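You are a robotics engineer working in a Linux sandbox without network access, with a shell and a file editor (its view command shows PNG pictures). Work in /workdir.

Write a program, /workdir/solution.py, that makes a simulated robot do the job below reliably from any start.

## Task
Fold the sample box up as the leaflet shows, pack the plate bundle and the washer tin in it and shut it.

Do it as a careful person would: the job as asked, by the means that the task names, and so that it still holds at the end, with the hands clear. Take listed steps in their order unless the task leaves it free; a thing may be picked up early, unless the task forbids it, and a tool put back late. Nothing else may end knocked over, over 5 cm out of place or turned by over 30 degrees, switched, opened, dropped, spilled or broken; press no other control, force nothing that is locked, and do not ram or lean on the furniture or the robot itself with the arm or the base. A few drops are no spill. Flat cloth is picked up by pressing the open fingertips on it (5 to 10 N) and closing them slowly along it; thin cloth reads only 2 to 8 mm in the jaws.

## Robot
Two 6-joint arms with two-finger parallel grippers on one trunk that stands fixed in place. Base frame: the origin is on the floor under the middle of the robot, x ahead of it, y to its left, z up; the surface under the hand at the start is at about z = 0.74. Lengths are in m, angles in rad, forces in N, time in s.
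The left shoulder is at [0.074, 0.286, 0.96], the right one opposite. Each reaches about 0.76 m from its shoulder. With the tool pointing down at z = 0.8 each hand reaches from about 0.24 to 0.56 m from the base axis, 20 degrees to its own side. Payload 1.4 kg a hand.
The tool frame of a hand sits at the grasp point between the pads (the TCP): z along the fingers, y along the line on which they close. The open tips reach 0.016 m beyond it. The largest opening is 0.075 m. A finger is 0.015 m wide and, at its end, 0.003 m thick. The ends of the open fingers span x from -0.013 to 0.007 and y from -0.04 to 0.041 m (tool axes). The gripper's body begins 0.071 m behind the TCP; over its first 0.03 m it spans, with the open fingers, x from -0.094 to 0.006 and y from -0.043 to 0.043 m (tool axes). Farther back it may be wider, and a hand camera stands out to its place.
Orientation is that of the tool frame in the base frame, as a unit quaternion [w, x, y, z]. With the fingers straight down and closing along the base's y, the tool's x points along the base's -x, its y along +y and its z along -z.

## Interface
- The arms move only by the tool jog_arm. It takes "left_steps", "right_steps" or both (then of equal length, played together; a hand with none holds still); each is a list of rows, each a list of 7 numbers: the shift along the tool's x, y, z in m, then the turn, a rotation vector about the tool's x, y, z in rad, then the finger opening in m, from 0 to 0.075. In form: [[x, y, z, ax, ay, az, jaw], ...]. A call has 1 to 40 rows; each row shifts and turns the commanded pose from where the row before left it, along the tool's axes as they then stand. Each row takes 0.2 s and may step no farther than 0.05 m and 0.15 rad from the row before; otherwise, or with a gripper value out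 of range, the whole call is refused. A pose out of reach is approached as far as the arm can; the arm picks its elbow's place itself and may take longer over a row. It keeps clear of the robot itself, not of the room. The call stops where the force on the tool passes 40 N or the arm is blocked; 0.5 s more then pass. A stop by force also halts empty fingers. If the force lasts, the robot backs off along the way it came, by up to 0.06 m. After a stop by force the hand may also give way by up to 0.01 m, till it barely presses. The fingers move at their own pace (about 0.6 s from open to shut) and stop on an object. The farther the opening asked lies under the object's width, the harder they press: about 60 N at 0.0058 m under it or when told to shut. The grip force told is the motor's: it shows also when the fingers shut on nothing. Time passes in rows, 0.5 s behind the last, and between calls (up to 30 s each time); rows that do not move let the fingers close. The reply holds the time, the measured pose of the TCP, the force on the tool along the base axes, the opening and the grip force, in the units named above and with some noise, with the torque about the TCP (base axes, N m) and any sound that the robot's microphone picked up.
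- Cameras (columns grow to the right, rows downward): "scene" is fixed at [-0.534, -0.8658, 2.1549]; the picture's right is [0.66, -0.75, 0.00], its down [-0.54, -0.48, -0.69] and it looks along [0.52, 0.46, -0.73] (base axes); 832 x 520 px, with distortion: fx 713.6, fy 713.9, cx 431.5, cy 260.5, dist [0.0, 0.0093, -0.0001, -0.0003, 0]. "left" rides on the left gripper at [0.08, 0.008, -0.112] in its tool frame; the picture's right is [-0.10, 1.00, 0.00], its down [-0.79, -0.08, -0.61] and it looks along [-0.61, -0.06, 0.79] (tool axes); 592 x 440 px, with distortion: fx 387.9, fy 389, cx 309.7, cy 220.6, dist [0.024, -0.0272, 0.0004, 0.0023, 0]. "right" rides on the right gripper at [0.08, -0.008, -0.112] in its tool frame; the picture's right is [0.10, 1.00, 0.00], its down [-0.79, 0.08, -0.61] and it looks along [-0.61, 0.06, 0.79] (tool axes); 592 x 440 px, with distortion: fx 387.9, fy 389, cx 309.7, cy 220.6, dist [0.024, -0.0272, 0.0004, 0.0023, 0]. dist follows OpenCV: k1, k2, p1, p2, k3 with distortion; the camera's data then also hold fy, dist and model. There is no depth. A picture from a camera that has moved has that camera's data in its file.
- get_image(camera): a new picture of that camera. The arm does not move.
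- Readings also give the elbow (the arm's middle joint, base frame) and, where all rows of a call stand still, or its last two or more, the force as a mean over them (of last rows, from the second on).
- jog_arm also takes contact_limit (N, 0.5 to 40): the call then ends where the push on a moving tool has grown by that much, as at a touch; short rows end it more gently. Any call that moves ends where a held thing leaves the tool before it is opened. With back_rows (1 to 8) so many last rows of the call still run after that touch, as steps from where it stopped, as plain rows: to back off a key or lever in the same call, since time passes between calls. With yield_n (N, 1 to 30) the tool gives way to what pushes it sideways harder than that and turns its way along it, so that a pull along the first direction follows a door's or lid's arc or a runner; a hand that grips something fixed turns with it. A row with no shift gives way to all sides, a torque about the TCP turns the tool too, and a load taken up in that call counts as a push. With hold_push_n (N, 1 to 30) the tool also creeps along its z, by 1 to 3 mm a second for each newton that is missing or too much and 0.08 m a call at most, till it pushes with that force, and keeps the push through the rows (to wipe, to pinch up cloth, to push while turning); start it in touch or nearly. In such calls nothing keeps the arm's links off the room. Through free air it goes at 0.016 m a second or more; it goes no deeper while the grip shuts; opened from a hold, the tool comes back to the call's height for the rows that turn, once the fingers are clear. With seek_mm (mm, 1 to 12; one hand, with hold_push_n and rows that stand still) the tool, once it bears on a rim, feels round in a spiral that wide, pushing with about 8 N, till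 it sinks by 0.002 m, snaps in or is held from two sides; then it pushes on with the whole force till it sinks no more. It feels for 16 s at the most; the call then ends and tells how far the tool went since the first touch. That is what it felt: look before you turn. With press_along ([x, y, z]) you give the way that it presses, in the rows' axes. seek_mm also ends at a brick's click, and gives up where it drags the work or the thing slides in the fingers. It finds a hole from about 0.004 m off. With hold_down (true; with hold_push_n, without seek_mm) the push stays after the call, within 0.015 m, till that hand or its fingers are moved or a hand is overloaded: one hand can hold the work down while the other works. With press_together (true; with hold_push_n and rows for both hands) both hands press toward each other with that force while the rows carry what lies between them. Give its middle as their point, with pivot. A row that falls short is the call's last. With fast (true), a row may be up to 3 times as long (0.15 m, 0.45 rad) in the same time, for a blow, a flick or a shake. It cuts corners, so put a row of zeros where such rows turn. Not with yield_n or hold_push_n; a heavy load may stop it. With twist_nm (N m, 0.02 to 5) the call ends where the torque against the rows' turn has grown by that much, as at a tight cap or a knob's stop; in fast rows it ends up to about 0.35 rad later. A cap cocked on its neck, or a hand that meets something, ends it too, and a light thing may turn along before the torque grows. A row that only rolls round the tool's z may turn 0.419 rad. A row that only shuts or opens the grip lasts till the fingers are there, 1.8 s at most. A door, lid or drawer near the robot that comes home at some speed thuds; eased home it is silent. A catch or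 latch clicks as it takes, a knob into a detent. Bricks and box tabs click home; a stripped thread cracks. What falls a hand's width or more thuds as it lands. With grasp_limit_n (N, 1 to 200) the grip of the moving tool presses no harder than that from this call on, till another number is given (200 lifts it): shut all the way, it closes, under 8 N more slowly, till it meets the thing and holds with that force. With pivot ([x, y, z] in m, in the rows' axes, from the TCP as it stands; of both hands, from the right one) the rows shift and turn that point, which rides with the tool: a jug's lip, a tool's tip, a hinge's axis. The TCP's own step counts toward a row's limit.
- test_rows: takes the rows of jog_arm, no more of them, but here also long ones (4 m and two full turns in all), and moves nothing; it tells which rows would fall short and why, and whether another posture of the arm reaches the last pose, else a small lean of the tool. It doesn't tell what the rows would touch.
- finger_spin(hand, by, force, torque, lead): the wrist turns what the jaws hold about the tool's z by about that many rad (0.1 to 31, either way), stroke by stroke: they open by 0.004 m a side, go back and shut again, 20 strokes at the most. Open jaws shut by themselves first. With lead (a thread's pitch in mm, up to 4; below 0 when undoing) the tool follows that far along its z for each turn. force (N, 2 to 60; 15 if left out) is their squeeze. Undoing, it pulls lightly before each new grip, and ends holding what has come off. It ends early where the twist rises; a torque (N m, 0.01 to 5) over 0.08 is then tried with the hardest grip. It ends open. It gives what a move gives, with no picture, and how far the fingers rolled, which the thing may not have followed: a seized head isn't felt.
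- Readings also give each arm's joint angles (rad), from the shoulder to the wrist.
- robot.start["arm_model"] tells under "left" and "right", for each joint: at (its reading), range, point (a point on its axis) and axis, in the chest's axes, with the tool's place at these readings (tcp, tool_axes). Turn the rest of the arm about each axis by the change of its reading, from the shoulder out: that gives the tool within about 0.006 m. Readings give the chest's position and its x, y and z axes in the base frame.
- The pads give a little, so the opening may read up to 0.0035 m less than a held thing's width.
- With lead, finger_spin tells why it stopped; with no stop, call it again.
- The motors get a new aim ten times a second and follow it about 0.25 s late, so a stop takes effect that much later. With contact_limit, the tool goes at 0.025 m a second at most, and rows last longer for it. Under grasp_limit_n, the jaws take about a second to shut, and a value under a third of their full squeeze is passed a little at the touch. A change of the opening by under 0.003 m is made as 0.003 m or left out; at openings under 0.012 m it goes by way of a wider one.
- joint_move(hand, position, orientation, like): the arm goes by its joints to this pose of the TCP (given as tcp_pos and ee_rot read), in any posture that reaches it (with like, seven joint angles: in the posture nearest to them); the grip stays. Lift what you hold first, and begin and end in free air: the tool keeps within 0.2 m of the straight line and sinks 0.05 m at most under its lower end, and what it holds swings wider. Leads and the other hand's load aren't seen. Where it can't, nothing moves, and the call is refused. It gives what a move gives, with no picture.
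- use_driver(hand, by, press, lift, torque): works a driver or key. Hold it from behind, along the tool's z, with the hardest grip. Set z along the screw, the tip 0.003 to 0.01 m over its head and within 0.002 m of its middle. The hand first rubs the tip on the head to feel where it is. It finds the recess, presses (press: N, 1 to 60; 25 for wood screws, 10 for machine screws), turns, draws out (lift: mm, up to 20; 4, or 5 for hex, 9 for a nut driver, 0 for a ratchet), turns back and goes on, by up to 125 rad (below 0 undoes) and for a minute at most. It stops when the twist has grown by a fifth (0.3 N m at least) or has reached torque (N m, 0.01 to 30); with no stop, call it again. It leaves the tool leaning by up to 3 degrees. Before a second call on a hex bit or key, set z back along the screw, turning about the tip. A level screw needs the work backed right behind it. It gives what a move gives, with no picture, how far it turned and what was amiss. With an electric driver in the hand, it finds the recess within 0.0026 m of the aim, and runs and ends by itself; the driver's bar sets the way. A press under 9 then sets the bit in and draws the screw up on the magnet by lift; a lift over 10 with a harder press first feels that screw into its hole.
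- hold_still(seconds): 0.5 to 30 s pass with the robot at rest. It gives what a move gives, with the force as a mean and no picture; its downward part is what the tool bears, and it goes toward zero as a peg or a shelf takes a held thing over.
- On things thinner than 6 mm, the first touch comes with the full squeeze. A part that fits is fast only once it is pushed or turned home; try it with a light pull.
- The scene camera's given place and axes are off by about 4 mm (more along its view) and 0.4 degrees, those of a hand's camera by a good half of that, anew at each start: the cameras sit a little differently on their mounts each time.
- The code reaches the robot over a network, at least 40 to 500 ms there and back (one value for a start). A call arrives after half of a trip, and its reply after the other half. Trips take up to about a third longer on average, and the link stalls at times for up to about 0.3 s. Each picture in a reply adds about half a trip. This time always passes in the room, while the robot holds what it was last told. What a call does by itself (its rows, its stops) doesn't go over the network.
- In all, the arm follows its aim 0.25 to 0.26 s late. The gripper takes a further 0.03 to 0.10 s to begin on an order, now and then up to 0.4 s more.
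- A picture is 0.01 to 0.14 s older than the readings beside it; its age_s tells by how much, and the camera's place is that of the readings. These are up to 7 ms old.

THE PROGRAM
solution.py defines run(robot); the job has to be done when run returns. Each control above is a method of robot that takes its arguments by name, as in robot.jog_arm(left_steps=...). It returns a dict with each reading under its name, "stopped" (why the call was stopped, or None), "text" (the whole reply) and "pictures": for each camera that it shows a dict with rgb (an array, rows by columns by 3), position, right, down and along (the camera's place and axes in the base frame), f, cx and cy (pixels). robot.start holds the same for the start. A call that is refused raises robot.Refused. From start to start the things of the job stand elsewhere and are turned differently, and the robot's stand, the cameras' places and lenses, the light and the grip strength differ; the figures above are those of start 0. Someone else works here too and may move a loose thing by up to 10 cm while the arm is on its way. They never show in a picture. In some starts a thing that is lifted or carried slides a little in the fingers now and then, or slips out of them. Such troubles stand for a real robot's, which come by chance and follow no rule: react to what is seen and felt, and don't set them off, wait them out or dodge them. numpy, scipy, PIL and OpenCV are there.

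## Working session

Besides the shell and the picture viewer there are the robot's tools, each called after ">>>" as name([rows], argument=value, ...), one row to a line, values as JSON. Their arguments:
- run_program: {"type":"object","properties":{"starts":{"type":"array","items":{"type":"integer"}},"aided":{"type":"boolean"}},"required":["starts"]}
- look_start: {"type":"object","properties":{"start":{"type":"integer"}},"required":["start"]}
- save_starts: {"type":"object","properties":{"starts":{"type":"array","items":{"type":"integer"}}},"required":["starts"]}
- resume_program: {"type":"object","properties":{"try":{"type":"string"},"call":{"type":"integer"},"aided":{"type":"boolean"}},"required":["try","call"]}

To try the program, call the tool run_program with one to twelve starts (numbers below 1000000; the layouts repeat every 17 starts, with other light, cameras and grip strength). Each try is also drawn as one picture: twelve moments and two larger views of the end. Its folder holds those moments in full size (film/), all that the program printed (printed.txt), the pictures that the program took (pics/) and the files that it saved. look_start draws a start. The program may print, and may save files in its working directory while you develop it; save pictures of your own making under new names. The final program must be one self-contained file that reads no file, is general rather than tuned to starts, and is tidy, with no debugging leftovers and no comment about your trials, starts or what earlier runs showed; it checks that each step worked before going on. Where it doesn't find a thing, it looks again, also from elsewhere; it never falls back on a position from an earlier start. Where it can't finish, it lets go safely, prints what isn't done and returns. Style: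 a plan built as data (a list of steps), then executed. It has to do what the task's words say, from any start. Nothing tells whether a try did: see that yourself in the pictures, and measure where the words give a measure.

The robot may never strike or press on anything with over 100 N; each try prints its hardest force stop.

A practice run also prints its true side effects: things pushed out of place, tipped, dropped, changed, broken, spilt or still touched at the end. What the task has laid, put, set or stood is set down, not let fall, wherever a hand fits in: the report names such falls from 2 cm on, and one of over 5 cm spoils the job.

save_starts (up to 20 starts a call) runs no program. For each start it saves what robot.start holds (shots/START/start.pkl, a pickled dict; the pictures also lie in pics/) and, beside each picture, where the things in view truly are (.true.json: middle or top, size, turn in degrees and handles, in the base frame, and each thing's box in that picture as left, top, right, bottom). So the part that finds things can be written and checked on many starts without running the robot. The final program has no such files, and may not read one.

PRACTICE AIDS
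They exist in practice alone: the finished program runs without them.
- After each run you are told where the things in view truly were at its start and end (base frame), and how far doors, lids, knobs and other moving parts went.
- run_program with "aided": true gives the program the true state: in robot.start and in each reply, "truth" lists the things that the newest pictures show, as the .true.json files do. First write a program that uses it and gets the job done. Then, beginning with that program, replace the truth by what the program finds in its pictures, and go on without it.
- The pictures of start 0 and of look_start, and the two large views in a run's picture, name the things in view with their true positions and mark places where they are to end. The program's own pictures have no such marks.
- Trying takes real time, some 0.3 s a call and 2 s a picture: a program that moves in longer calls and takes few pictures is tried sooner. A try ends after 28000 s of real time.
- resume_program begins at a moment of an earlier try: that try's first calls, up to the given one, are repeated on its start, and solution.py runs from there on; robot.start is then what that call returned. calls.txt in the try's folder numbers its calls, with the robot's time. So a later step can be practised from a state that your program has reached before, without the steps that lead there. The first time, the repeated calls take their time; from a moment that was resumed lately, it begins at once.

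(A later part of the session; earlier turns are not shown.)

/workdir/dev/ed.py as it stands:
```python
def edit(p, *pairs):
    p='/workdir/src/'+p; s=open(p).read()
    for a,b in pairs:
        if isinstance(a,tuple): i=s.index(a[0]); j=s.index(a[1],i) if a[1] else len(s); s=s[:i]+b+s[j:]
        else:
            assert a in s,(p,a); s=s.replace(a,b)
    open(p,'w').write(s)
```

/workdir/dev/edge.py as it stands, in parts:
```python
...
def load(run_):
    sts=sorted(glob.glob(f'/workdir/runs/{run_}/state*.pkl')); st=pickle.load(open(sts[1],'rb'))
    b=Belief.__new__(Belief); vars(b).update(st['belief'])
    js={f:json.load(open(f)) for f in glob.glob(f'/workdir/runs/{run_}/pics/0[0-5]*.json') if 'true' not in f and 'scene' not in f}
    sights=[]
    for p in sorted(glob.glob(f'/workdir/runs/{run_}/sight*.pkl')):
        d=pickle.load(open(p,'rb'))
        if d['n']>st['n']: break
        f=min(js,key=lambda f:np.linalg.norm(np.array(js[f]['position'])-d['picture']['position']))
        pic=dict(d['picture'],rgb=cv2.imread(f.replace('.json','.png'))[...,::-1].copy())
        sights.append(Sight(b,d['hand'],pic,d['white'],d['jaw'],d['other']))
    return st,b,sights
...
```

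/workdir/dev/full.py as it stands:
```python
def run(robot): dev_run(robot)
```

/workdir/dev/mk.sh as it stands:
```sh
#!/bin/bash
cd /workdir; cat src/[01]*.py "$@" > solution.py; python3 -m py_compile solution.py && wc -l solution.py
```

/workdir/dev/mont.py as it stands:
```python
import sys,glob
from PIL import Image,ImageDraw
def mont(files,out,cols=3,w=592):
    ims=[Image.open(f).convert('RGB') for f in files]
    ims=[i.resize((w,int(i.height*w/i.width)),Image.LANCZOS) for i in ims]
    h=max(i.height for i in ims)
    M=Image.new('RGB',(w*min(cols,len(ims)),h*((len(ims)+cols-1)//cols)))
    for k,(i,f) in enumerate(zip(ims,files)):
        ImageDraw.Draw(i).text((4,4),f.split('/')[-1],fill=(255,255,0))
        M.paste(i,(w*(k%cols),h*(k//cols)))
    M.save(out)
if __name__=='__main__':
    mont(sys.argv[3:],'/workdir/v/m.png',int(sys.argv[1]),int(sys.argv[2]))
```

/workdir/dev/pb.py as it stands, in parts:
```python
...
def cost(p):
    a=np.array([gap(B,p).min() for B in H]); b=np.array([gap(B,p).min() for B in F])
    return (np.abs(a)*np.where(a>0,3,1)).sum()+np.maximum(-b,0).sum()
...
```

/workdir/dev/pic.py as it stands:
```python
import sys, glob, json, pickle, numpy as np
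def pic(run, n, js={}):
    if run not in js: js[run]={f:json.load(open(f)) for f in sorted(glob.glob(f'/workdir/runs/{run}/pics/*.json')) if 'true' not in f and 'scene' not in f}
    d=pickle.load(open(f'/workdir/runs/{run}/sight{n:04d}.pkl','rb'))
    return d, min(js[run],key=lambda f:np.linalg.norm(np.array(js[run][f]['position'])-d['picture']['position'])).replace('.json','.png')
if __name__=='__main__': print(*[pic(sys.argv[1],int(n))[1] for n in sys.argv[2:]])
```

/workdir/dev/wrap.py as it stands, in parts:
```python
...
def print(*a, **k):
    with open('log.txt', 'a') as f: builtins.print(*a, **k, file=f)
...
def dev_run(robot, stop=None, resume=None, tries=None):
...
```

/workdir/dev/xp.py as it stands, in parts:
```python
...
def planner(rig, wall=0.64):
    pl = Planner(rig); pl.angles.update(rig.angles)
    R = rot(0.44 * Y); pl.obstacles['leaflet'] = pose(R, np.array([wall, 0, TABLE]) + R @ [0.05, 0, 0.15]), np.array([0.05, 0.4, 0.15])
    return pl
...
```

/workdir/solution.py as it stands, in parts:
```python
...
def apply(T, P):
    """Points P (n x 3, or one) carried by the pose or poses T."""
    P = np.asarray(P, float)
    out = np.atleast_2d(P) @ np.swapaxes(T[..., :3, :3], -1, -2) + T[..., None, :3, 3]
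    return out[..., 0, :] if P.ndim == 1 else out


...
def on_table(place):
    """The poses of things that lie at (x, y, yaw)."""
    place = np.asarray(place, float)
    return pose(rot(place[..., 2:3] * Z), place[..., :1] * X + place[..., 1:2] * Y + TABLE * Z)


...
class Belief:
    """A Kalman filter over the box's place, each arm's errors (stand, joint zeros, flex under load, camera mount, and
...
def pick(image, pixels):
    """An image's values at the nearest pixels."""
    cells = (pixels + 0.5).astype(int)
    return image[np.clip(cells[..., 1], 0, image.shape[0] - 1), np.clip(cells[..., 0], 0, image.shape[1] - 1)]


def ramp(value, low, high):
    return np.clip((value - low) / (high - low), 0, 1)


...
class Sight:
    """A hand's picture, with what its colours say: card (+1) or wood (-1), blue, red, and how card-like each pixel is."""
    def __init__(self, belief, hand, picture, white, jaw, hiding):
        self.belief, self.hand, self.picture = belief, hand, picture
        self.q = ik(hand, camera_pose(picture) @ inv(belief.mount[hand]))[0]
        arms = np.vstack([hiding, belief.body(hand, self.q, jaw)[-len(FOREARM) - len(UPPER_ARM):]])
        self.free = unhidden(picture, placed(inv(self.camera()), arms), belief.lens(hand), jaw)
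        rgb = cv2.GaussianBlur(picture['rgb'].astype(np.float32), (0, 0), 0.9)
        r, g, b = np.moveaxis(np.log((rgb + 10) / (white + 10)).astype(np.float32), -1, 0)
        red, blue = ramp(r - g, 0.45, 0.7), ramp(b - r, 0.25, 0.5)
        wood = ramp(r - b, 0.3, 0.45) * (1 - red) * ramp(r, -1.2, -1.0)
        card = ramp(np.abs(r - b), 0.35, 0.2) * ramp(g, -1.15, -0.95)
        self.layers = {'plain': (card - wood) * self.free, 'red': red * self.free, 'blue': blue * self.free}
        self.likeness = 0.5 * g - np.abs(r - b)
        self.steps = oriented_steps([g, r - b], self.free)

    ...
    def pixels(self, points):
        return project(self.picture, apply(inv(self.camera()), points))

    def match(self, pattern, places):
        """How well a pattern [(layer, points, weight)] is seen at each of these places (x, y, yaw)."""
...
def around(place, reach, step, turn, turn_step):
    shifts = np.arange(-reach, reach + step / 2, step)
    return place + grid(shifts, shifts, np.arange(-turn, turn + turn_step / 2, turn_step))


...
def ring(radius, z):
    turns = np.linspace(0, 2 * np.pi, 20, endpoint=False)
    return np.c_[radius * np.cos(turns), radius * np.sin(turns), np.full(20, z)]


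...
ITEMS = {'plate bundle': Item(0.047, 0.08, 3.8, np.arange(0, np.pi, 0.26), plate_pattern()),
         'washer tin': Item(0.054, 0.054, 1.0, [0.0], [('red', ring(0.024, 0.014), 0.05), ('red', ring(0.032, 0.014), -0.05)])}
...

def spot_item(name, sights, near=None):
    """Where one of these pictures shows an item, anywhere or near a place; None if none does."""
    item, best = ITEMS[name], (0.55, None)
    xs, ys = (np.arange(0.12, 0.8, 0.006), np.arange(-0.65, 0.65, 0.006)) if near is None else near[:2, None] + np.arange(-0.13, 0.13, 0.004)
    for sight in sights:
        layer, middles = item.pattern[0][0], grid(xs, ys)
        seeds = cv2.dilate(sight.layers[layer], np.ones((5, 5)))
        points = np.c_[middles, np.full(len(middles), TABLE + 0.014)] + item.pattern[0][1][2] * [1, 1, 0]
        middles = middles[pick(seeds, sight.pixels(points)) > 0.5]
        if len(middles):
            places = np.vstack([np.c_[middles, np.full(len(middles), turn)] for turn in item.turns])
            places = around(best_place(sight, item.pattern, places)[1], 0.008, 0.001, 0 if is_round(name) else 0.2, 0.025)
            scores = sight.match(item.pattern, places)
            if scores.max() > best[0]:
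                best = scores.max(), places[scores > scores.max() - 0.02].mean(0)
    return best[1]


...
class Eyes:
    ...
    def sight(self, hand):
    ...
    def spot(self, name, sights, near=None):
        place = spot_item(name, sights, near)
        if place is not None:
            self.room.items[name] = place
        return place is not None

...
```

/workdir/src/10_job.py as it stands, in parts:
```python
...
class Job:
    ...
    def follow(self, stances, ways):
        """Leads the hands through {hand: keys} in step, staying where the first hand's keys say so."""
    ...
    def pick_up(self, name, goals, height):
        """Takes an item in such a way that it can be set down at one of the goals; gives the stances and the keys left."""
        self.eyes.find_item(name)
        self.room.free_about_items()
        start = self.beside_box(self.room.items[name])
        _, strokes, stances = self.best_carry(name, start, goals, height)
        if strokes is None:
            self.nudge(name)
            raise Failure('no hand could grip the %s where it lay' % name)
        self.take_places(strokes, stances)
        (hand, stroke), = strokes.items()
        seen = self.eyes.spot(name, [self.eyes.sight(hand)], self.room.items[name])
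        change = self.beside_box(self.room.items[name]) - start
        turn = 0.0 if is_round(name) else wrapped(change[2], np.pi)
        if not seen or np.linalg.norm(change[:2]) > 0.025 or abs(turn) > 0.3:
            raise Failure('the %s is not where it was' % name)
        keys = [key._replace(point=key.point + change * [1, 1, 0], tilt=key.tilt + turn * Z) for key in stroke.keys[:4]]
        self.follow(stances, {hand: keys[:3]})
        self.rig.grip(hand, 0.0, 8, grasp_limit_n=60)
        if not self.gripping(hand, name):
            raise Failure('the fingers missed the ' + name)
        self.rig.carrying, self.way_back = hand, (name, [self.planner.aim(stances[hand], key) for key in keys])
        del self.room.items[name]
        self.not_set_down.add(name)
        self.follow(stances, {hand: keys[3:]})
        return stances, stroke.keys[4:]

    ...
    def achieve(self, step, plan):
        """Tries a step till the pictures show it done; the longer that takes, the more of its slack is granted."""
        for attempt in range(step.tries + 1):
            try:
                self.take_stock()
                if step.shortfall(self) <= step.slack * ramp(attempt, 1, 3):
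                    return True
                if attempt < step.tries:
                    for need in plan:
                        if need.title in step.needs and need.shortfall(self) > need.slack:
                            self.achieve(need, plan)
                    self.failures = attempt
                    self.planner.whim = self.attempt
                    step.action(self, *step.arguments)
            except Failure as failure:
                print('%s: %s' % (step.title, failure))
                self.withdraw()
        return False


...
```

View /workdir/v/m.png

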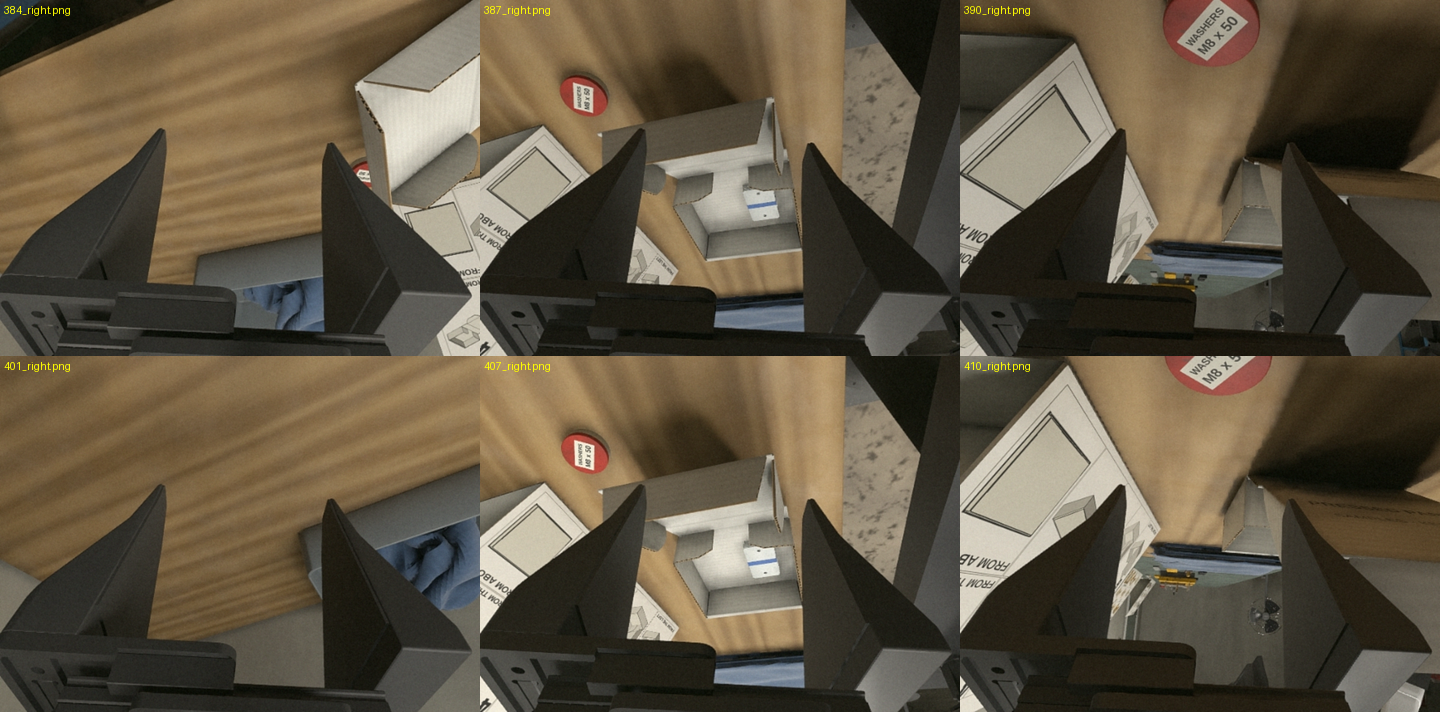

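```bash
cd /workdir/dev; cat > /tmp/e.py <<'E'
from ed import edit
edit('10_job.py',
("""        seen = self.eyes.spot(name, [self.eyes.sight(hand)], self.room.items[name])
        change =""", """        for key in stroke.keys[:2]:
            self.follow(stances, {hand: [key]})
            seen = self.eyes.spot(name, [self.eyes.sight(hand)], self.room.items[name])
            if seen:
                break
        change ="""),
("""                    self.failures = attempt
                    self.planner.whim = self.attempt
""", """                    self.failures, self.planner.whim = attempt, attempt ** 1.5
"""),
)
E
PYTHONPATH=$PYTHONPATH:. python3 /tmp/e.py; cd ..; cat > dev/x.py <<'E'
def run(robot):
    dev_run(robot, resume='/workdir/runs/148_start322/state0346.pkl')
E
dev/mk.sh dev/wrap.py dev/x.py
cat > /tmp/t.py <<'E'
import os, sys
os.environ['OFFLINE']='1'; sys.path.insert(0,'/workdir/dev'); from pic import pic
exec(open('/workdir/solution.py').read())
for n in (317,335,338,357):
    d,f=pic('148_start322',n); b=Belief.__new__(Belief); vars(b).update(pickle.loads(d['belief']))
    s=Sight(b,d['hand'],dict(d['picture'],rgb=cv2.imread(f)[...,::-1].copy()),d['white'],d['jaw'],d['other'])
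    near=np.array([0.56,-0.26,0]) if n==317 else np.array([0.528,-0.15,0]); pl=around(near,0.02,0.001,0,0.025); sc=s.match(ITEMS['washer tin'].pattern,pl); p=pl[sc.argmax()]
    px=s.pixels(apply(on_table(p),ring(0.024,0.014))); print(n,'%.2f'%sc.max(),p*1000,pick(s.layers['red'],px),pick(s.free,px).sum())
E
python3 /tmp/t.py
```

```text
2521 solution.py
317 0.80 [ 559. -260.    0.] [1. 1. 1. 1. 1. 1. 1. 1. 1. 0. 0. 0. 0. 1. 1. 1. 1. 1. 1. 1.] 16
335 0.98 [ 528. -149.    0.] [1.  1.  1.  1.  1.  1.  1.  1.  1.  1.  1.  0.8 0.9 1.  1.  1.  1.  1.  1.  1. ] 20
338 0.36 [ 527. -150.    0.] [0.6 0.7 0.8 0.7 0.6 0.5 0.4 0.3 0.4 0.3 0.2 0.1 0.2 0.4 0.  0.  0.  0.  0.7 0.4] 16
357 0.27 [ 527. -150.    0.] [0.  0.7 0.7 0.7 0.6 0.5 0.5 0.5 0.4 0.4 0.3 0.  0.  0.  0.  0.  0.  0.  0.  0. ] 10
```

>>> resume_program(try="148_start322", call=346)

```text
start 322: the program ran to its end; ended at 1179 s after 42 calls; force stops 0; side effects: none; picture: runs/149_start322/film.png
truly, at the start (base frame, m): sample box middle [0.391, 0.214, 0.741], turned 158.0 degrees; plate bundle middle [0.325, -0.231, 0.748], turned 177.0 degrees; sample box inside top [0.391, 0.212, 0.743], turned 158.0 degrees; washer tin middle [0.478, -0.208, 0.748], turned -114.0 degrees; sample box lid flap middle [0.275, -0.076, 0.741], turned to 0.0 degrees (shut 90.0, open 0.0); sample box lid middle [0.312, 0.016, 0.741], turned to -0.0 degrees (shut 90.0, open 0.0); sample box right lid wing middle [0.215, 0.052, 0.741], turned to 0.0 degrees (shut 90.0, open 0.0); sample box left lid wing middle [0.406, -0.026, 0.741], turned to 0.0 degrees (shut 90.0, open 0.0); sample box back wall middle [0.351, 0.113, 0.741], turned to -0.0 degrees (shut 90.0, open 0.0); sample box right back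 ear middle [0.246, 0.157, 0.741], turned to 0.0 degrees (shut 90.0, open 0.0); sample box right side middle [0.286, 0.257, 0.741], turned to -0.0 degrees (shut 90.0, open 0.0); sample box left back ear middle [0.457, 0.072, 0.741], turned to 0.0 degrees (shut 90.0, open 0.0); sample box left side middle [0.497, 0.171, 0.741], turned to -0.0 degrees (shut 90.0, open 0.0); sample box front wall middle [0.432, 0.315, 0.741], turned to -0.0 degrees (shut 90.0, open 0.0); sample box right front ear middle [0.326, 0.356, 0.741], turned to -0.0 degrees (shut 90.0, open 0.0); sample box wall top middle [0.444, 0.344, 0.741], turned to -0.0 degrees (shut 90.0, open 0.0)
truly, at the end (base frame, m): folded work shirt middle [0.44, 0.596, 0.769], turned -89.0 degrees; folded work shirt middle [0.457, 0.601, 0.749], turned -91.0 degrees; sample box wall top middle [0.387, 0.18, 0.797], turned to 89.8 degrees (shut 90.0, open 0.0); sample box front wall middle [0.387, 0.183, 0.769], turned to 89.5 degrees (shut 90.0, open 0.0); ear defenders middle [0.05, -0.8, 1.001], turned 170.0 degrees; sample box lid middle [0.388, 0.094, 0.793], turned to 94.5 degrees (shut 90.0, open 0.0)
truly, parts that move: sample box lid flap turns from 90 (shut) to 0 (open) degrees: 0 at the start, 0 to 114.7 on the way, 85.3 at the end; sample box lid turns from 90 (shut) to 0 (open) degrees: -0 at the start, -2.3 to 94.5 on the way, 94.5 at the end; sample box right lid wing turns from 90 (shut) to 0 (open) degrees: 0 at the start, 0 to 164.3 on the way, 97.4 at the end; sample box left lid wing turns from 90 (shut) to 0 (open) degrees: 0 at the start, -0.1 to 172 on the way, 102.1 at the end; sample box back wall turns from 90 (shut) to 0 (open) degrees: -0 at the start, -2.5 to 90.5 on the way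, 87.9 at the end; sample box right back ear turns from 90 (shut) to 0 (open) degrees: 0 at the start, -9.5 to 153.8 on the way, 89.5 at the end; sample box right side turns from 90 (shut) to 0 (open) degrees: -0 at the start, -0 to 140.7 on the way, 89.9 at the end; sample box left back ear turns from 90 (shut) to 0 (open) degrees: 0 at the start, -12.1 to 150 on the way, 89.6 at the end
END None
```

```bash
cd /workdir; grep -v "fit #" runs/149_start322/log.txt | grep "spot\|===\|grip" | cut -c1-110 | head -12; cat > /tmp/t.py <<'E'
import os, sys, glob, re
os.environ['OFFLINE']='1'; sys.path.insert(0,'/workdir/dev'); from pic import pic
exec(open('/workdir/solution.py').read())
np.set_printoptions(precision=2)
def logs(s,white):
    rgb=cv2.GaussianBlur(s.picture['rgb'].astype(np.float32),(0,0),0.9); return np.moveaxis(np.log((rgb+10)/(white+10)),-1,0)
M={'old':lambda r,g,b:r-g,'new':lambda r,g,b:r-g-0.6*np.maximum(g-b,0)}
for run_ in sorted(glob.glob('runs/14[68]_start*')):
    run_=run_[5:]; L=open(f'runs/{run_}/log.txt').read(); tin={k:[] for k in M}; wood={k:[] for k in M}
    hits=[(int(n),float(x),float(y)) for n,x,y in re.findall(r'spot #(\d+) washer tin \[\s*(\S+)\s+(\S+)',L)][1:8]
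    if run_.endswith('322'): hits=hits[:5]+[(338,527,-150),(357,527,-150)]
    for n,x,y in hits:
        d,f=pic(run_,n); b=Belief.__new__(Belief); vars(b).update(pickle.loads(d['belief']))
        s=Sight(b,d['hand'],dict(d['picture'],rgb=cv2.imread(f)[...,::-1].copy()),d['white'],d['jaw'],d['other'])
        px=s.pixels(apply(on_table([x/1000,y/1000,0]),ring(0.023,0.014))); ok=pick(s.free,px); c=logs(s,d['white'])
        w=cv2.erode((s.layers['plain']<-0.5).astype(np.uint8),np.ones((5,5)))>0
        for k,m in M.items():
            v=m(*c)
            if ok.sum()>9: tin[k].append(np.percentile(pick(v,px)[ok],30))
            if w.sum()>500: wood[k].append(np.percentile(v[w],99.5))
    print(run_,*['%s: tin min %.2f wood max %.2f |'%(k,min(tin[k]),max(wood[k])) for k in M])
E
python3 /tmp/t.py
```

```text
=== #346 0s pack the washer tin attempt 0
    spot #348 washer tin None None
    spot #351 washer tin None None
    spot #354 washer tin [ 528.5 -149.5    0. ] None
    spot #358 washer tin None None
    spot #360 washer tin [ 527.2 -154.8    0. ] None
      #362 r grip 0 -> 52.0
      #367 r grip 66 -> 66.0
    spot #371 washer tin [420.6  94.8   0. ] None
=== #375 1135s shut the lid attempt 0
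146_start300 old: tin min 0.62 wood max 0.23 | new: tin min 0.54 wood max 0.05 |
146_start301 old: tin min 0.54 wood max 0.20 | new: tin min 0.49 wood max 0.04 |
146_start302 old: tin min 0.72 wood max 0.24 | new: tin min 0.67 wood max 0.05 |
146_start303 old: tin min 0.37 wood max 0.25 | new: tin min 0.27 wood max 0.04 |
146_start304 old: tin min 0.58 wood max 0.21 | new: tin min 0.54 wood max 0.05 |
146_start305 old: tin min 0.34 wood max 0.22 | new: tin min 0.24 wood max 0.05 |
146_start306 old: tin min 0.57 wood max 0.27 | new: tin min 0.55 wood max 0.10 |
146_start307 old: tin min 0.62 wood max 0.20 | new: tin min 0.60 wood max 0.05 |
146_start308 old: tin min 0.58 wood max 0.24 | new: tin min 0.53 wood max 0.05 |
146_start309 old: tin min 0.60 wood max 0.22 | new: tin min 0.55 wood max 0.05 |
146_start310 old: tin min 0.31 wood max 0.22 | new: tin min 0.25 wood max 0.04 |
146_start311 old: tin min 0.51 wood max 0.22 | new: tin min 0.48 wood max 0.05 |
148_start312 old: tin min 0.43 wood max 0.21 | new: tin min 0.34 wood max 0.04 |
148_start313 old: tin min 0.59 wood max 0.21 | new: tin min 0.56 wood max 0.04 |
148_start314 old: tin min 0.59 wood max 0.24 | new: tin min 0.54 wood max 0.05 |
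148_start315 old: tin min 0.65 wood max 0.21 | new: tin min 0.61 wood max 0.04 |
148_start316 old: tin min 0.63 wood max 0.25 | new: tin min 0.58 wood max 0.07 |
148_start317 old: tin min 0.54 wood max 0.22 | new: tin min 0.47 wood max 0.05 |
148_start318 old: tin min 0.55 wood max 0.23 | new: tin min 0.50 wood max 0.05 |
148_start319 old: tin min 0.67 wood max 0.23 | new: tin min 0.63 wood max 0.05 |
148_start320 old: tin min 0.53 wood max 0.21 | new: tin min 0.49 wood max 0.04 |
148_start321 old: tin min 0.59 wood max 0.20 | new: tin min 0.56 wood max 0.04 |
148_start322 old: tin min 0.45 wood max 0.56 | new: tin min 0.41 wood max 0.54 |
148_start323 old: tin min 0.61 wood max 0.23 | new: tin min 0.58 wood max 0.06 |
```

```bash
cd /workdir; L=runs/148_start321/log.txt; awk '/=== #170/,/=== #208/' $L | grep -v "fit #" | grep -v "plan cost 100" | cut -c1-190 | tail -22; echo; awk '/=== #299/,/=== #361/' $L | grep -v "fit #" | grep -v "plan cost 100" | cut -c1-190 | awk '/plan cost/{c++; if(c>2 && c<9999 && !/xx/) {last=$0; next}} {if(last){print last; last=""}; print}' | head -30; grep -h "out of reach" runs/148_start321/printed.txt runs/148_start321/calls.txt | cut -c1-300 | head -4
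```

```text
      ns 82
    plan cost 0.0 option 0 of 12 {'r': ([-0.0, -0.0, -1.0], [0.87, 0.49, -0.0]), 'l': ([0.0, -0.0, -1.0], [0.0, 1.0, -0.0])} at [ 348.3 -164.3] 0.8s
      #181 r aim [12.1  1.7 73. ] miss [ 0.   0.5 -0.7] F [-1.1 -0.4 -0.9] w50.2
      #181 l aim [-39.8 266.5  73. ] miss [-0.3 -1.1  1.1] F [-0.3 -1.  -0.8] w49.9
  #184 472s cpu94  base [ 333.1 -128.1   11.9] err None tilt None
      ns 82
    plan cost 0.0 option 0 of 12 {'r': ([-0.0, 0.0, -1.0], [0.5, -0.87, -0.0]), 'l': ([-0.0, 0.0, -1.0], [0.86, -0.51, -0.0])} at [ 333.1 -128.1] 0.7s
      #188 r aim [  5.  -38.6  73. ] miss [-1.  -2.6  0.3] F [-0.3  0.4  0. ] w50.2
      #188 l aim [-11.1 230.4  73. ] miss [ 1.5 -0.4 -1. ] F [-0.4 -0.7 -0.3] w49.9
  #191 489s cpu97  base [ 332.1 -122.6   10.1] err None tilt None
      ns 82
    plan cost 4.9 option 16 of 24 {'l': ([0.0, -0.56, -0.83], [0.0, 0.83, -0.56]), 'r': ([0.16, 0.54, -0.83], [0.23, 0.79, 0.56])} at [ 332.1 -122.6] 5.0s
      #196 r aim [-107.5   -0.     7.5] miss [-1.8  2.1  2. ] F [ 0.4  0.7 21.8] w30.4
  ** #197 left hand out of reach, approached as far as the arm can: row 16 (row 16: the arm would meet the other arm; short by 0.0
crack the second side: an arm was stopped: out of reach
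      #202 l grip 27 -> 27.0
      #203 r aim [-112.7   -8.7   38. ] miss [ 0.1  0.9 -0.9] F [-0.4  0.6  0.2] w30.4
      #204 r aim [-115.9  -20.1   65.6] miss [-1.1  0.  -1.2] F [-0.8  0.1 -1.5] w30.4
      #205 r aim [-119.1  -31.6   93.1] miss [ 1.   2.  -1.4] F [ 0.4 -0.6 -0.2] w30.4
  #208 527s cpu104  base [ 337.9 -120.4   10.7] err None tilt None
      ns 83 fs 6
=== #208 527s crack the second side attempt 1

=== #299 855s crack the front wall attempt 0
    plan cost 3.9 option 3 of 12 {'r': ([0.0, 0.56, -0.83], [0.0, -0.83, -0.56]), 'l': ([-0.2, -0.33, -0.92], [0.47, 0.79, -0.39])} at [305. -40.] 1.7s
    plan cost 0.0 option 0 of 12 {'r': ([0.0, 0.0, -1.0], [-0.28, -0.96, -0.0]), 'l': ([0.0, -0.0, -1.0], [-0.7, 0.71, -0.0])} at [ 400.1 -163.4] 0.6s
  !! #303 stopped in row 20 (left hand): the force on the tool passed its limit at 40 N (the readings are from
crack the front wall: an arm was stopped: stopped in row 20 (left hand): the force on the tool passed its limit at 40 N (the readings are from after the stop); the commanded pose is now the 
      #308 l aim [ -0.2 242.   33.2] miss [-1.  -1.8  0.3] F [-0.4 -0.6 -1.3] w49.9
      #309 l aim [ -0.1 242.3  63.2] miss [-0.4  0.1  0.5] F [-0.7  0.  -0.2] w49.9
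      #310 l aim [ -0.1 242.6  93.2] miss [-0.3 -0.3  1.3] F [-0.2  0.7 -0.4] w49.9
      #311 r aim [ 10.9 -22.8  33.9] miss [ 1.3  0.7 -1.3] F [-0.9 -0.2 -1.9] w49.9
      #312 r aim [ 11.1 -23.   63.9] miss [-0.3 -0.3 -0.9] F [ 0.3  0.1 -0.9] w49.9
      #313 r aim [ 11.2 -23.3  93.9] miss [ 0.9 -0.8  1.4] F [ 0.4  0.2 -0.2] w49.9
  #316 907s cpu248  base [ 390.2 -146.5   14. ] err None tilt None
      wt -3 ns 76 nfe 88 nbe 89 fs 78 fw 7 ffe 86 fbe 87
=== #316 907s crack the front wall attempt 1
    plan cost 0.3 option 0 of 12 {'r': ([-0.0, 0.0, -1.0], [0.26, -0.97, -0.0]), 'l': ([-0.07, 0.07, -1.0], [0.7, -0.71, -0.1])} at [ 390.2 -146.5] 0.5s
      #320 r aim [42.4 -4.7 73. ] miss [-1.2  2.1 -0.5] F [ 0.7  0.9 -0.4] w49.9
      #320 l aim [  2.1 263.3  73.2] miss [-2.1  0.8 -0.8] F [ 1.   0.  -0.8] w49.9
  #323 947s cpu270  base [ 362.2 -122.4    9.6] err None tilt None
      wt -4 ns 77 nfe 87 nbe 90 fs 78 fw 7 ffe 87 fbe 87
    plan cost 0.1 option 0 of 12 {'r': ([-0.15, 0.26, -0.96], [0.47, -0.83, -0.3]), 'l': ([0.07, -0.07, -1.0], [0.7, -0.71, 0.1])} at [ 362.2 -122.4] 0.5s
      #327 r aim [ 32.1 -22.1  73.6] miss [ 0.4 -0.2 -0.2] F [-0.1  0.2 -0.9] w49.9
      #327 l aim [  2.1 247.5  73.8] miss [-1.9  0.4 -0.8] F [-2.5 -0.7 -0.9] w49.9
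  #330 961s cpu271  base [ 345.9 -105.5    6.3] err None tilt None
      wt -4 iw 2 ns 77 nfe 86 nbe 90 fs 78 fw 7 ffe 87 fbe 86
    plan cost 0.0 option 0 of 12 {'r': ([0.06, 0.19, -0.98], [-0.27, -0.94, -0.2]), 'l': ([0.1, 0.02, -1.0], [0.96, 0.25, 0.1])} at [ 345.9 -105.5] 0.5s
      #334 r aim [ 47.9 -17.9  73.4] miss [-0.4  0.5  0.5] F [ 0.4  0.2 -1.6] w49.9
      #334 l aim [  5.5 250.3  73.8] miss [0.2 0.7 0.4] F [-1.  -0.9 -1. ] w49.9
  #337 977s cpu273  base [324.3 -88.5   2.2] err None tilt None
      wt -5 iw 3 ns 76 nfe 88 nbe 89 fs 78 fw 7 ffe 86 fbe 86
    plan cost 0.1 option 0 of 12 {'r': ([-0.03, 0.1, -1.0], [0.26, -0.96, -0.1]), 'l': ([0.05, -0.09, -1.0], [0.49, -0.86, 0.1])} at [324.3 -88.5] 0.5s
```

```bash
cd /workdir; cat > /tmp/t.py <<'E'
import os, sys, glob, re
os.environ['OFFLINE']='1'; sys.path.insert(0,'/workdir/dev'); from pic import pic
src=open('/workdir/solution.py').read()
new=src.replace("ramp(r - g, 0.45, 0.7)","ramp(r - g - 0.6 * np.maximum(g - b, 0), 0.17, 0.37)"); assert new!=src
A,B={'__name__':'a'},{'__name__':'b'}; exec(src,A); exec(new,B)
import numpy as np, cv2, pickle
from multiprocessing import Pool
def one(run_):
    found=[]
    fs=sorted(glob.glob(f'runs/{run_}/sight*.pkl')); fs=fs[:22]+fs[22:-30:6]+fs[-30:]; dp=[]
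    for p in fs:
        n=int(p[-8:-4]); d,f=pic(run_,n); rgb=cv2.imread(f)[...,::-1].copy(); r=[]; pl=[]
        for G in (A,B):
            b=G['Belief'].__new__(G['Belief']); vars(b).update(pickle.loads(d['belief']))
            s=G['Sight'](b,d['hand'],dict(d['picture'],rgb=rgb),d['white'],d['jaw'],d['other']); r.append(G['spot_item']('washer tin',[s])); pl.append(s.layers['plain'])
        found.append((n,*r)); dp.append((np.abs(pl[0]-pl[1])>0.3).mean())
    old=np.array([a for n,a,b in found if a is not None]); both=[np.linalg.norm(a-b)*1000 for n,a,b in found if a is not None and b is not None]
    odd=[(n,(b[:2]*1000).round().tolist()) for n,a,b in found if b is not None and np.linalg.norm(old-b,axis=1).min()>0.012]
    return '%s old %d new %d lost %s shift max %.1f plain diff %.3f odd %s'%(run_,len(old),sum(b is not None for n,a,b in found),[n for n,a,b in found if a is not None and b is None],max(both),max(dp),odd)
with Pool(4) as P: print('\n'.join(P.map(one,[r[5:] for r in sorted(glob.glob('runs/14[68]_start*'))][2:])))
E
nproc; time OMP_NUM_THREADS=1 python3 /tmp/t.py; grep -n "^ *30[23]\b" runs/148_start321/calls.txt | cut -c1-300
```

```text
2
146_start302 old 20 new 20 lost [] shift max 3.6 plain diff 0.007 odd []
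146_start303 old 28 new 28 lost [] shift max 5.9 plain diff 0.005 odd []
146_start304 old 21 new 21 lost [340] shift max 5.7 plain diff 0.006 odd []
146_start305 old 19 new 20 lost [] shift max 5.4 plain diff 0.007 odd []
146_start306 old 15 new 14 lost [31] shift max 18.1 plain diff 0.006 odd []
146_start307 old 14 new 13 lost [16] shift max 3.8 plain diff 0.004 odd []
146_start308 old 28 new 28 lost [] shift max 8.9 plain diff 0.007 odd []
146_start309 old 22 new 23 lost [] shift max 14.7 plain diff 0.005 odd []
146_start310 old 23 new 25 lost [] shift max 7.3 plain diff 0.007 odd [(344, [538.0, 117.0])]
146_start311 old 26 new 27 lost [97] shift max 8.4 plain diff 0.006 odd []
148_start312 old 17 new 18 lost [] shift max 3.2 plain diff 0.008 odd []
148_start313 old 21 new 22 lost [] shift max 7.1 plain diff 0.006 odd []
148_start314 old 22 new 23 lost [] shift max 6.7 plain diff 0.004 odd [(313, [537.0, 89.0])]
148_start315 old 21 new 22 lost [] shift max 4.0 plain diff 0.007 odd []
148_start316 old 21 new 21 lost [] shift max 6.5 plain diff 0.005 odd []
148_start317 old 15 new 15 lost [] shift max 3.6 plain diff 0.004 odd []
148_start318 old 19 new 20 lost [] shift max 5.9 plain diff 0.005 odd [(336, [559.0, 126.0])]
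148_start319 old 18 new 18 lost [] shift max 4.3 plain diff 0.008 odd []
148_start320 old 25 new 26 lost [] shift max 5.3 plain diff 0.007 odd [(354, [578.0, 72.0])]
148_start321 old 24 new 25 lost [] shift max 4.7 plain diff 0.007 odd []
148_start322 old 29 new 33 lost [] shift max 7.0 plain diff 0.017 odd []
148_start323 old 14 new 13 lost [33] shift max 8.1 plain diff 0.005 odd []
302:302 887.0 s get_image
303:303 891.7 s jog_arm
real	0m49.347s
user	1m34.622s
sys	0m1.329s
```

```bash
cd /workdir; cat > /tmp/t.py <<'E'
import os, sys, glob, re
os.environ['OFFLINE']='1'; sys.path.insert(0,'/workdir/dev'); from pic import pic
src=open('/workdir/solution.py').read(); Gs=[]
for v in ("ramp(r - g, 0.45, 0.7)","ramp(r - g - 0.6 * np.maximum(g - b, 0), 0.17, 0.37)","ramp(r - g - 0.6 * np.maximum(g - b, 0), 0.2, 0.48)"):
    Gs.append({'__name__':'a'}); exec(src.replace("ramp(r - g, 0.45, 0.7)",v),Gs[-1])
import numpy as np, cv2, pickle
from multiprocessing import Pool
def one(run_):
    L=open(f'runs/{run_}/log.txt').read(); out=[]
    for m in re.finditer(r'spot #(\d+) washer tin \[(.*?)\].*\n(?:.*plan cost.*\n)+\s*spot #(\d+) washer tin \[(.*?)\]',L):
        row=[]
        for G in Gs:
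            r=[]
            for n in (int(m[1]),int(m[3])):
                try: d,f=pic(run_,n)
                except Exception: continue
                b=G['Belief'].__new__(G['Belief']); vars(b).update(pickle.loads(d['belief']))
                s=G['Sight'](b,d['hand'],dict(d['picture'],rgb=cv2.imread(f)[...,::-1].copy()),d['white'],d['jaw'],d['other']); p=G['spot_item']('washer tin',[s])
                r.append((np.full(2,np.nan),0) if p is None else (p[:2]*1000,s.match(G['ITEMS']['washer tin'].pattern,p[None])[0]))
            row.append(r)
        out.append(row)
    return out
with Pool(2) as P: R=sum(P.map(one,[r[5:] for r in sorted(glob.glob('runs/14[68]_start*'))]),[])
for k in range(3):
    d=np.array([np.linalg.norm(r[k][0][0]-r[k][1][0]) for r in R]); sc=np.array([[r[k][0][1],r[k][1][1]] for r in R]); sh=np.array([np.linalg.norm(r[k][1][0]-r[0][1][0]) for r in R])
    print(k,len(d),'far-near mean %.1f max %.1f'%(np.nanmean(d),np.nanmax(d)),'scores far',np.sort(sc[:,0])[:4].round(2),'near',np.sort(sc[:,1])[:5].round(2),'near shift from old mean %.1f max %.1f'%(np.nanmean(sh),np.nanmax(sh)))
E
OMP_NUM_THREADS=1 python3 /tmp/t.py; python3 dev/mont.py 4 380 $(python3 dev/pic.py 146_start310 344) $(python3 dev/pic.py 148_start320 354) $(python3 dev/pic.py 148_start321 301 302)
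```

```text
0 38 far-near mean 2.3 max 4.9 scores far [0.  0.6 0.7 0.7] near [0.7 0.7 0.7 0.7 0.8] near shift from old mean 0.0 max 0.0
1 38 far-near mean 2.5 max 6.3 scores far [0.  0.8 0.8 0.8] near [0.7 0.7 0.7 0.8 0.8] near shift from old mean 0.4 max 2.0
2 38 far-near mean 2.3 max 6.3 scores far [0.  0.8 0.8 0.8] near [0.7 0.7 0.7 0.8 0.8] near shift from old mean 0.3 max 1.0
```

View /workdir/v/m.png

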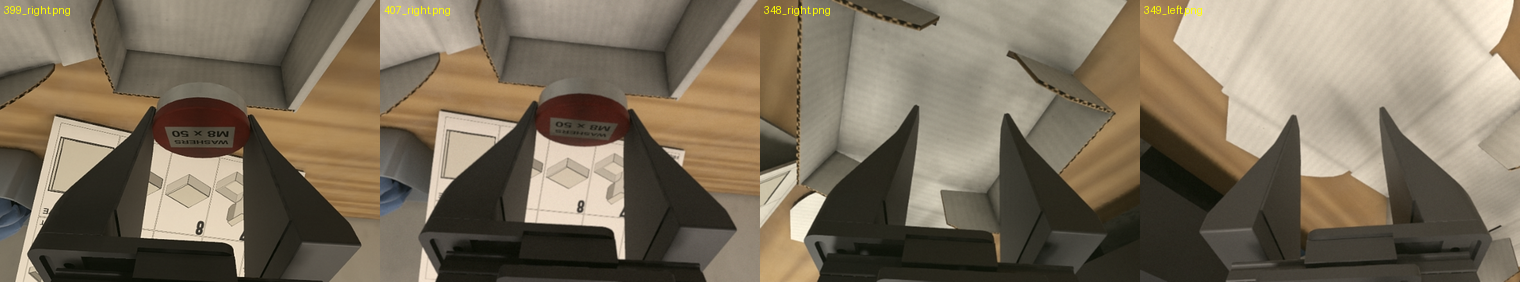

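```bash
cd /workdir/dev; cat > /tmp/e.py <<'E'
from ed import edit
edit('05_sight.py', ("ramp(r - g, 0.45, 0.7)", "ramp(r - g - 0.6 * np.maximum(g - b, 0), 0.18, 0.42)"))
E
PYTHONPATH=$PYTHONPATH:. python3 /tmp/e.py; cd ..; dev/mk.sh; cp solution.py dev/final_150.py; dev/mk.sh dev/wrap.py dev/full.py; df -h /workdir | tail -1
```

```text
2362 solution.py
2520 solution.py
/dev/vda        252G   14G   68G  17% /
```

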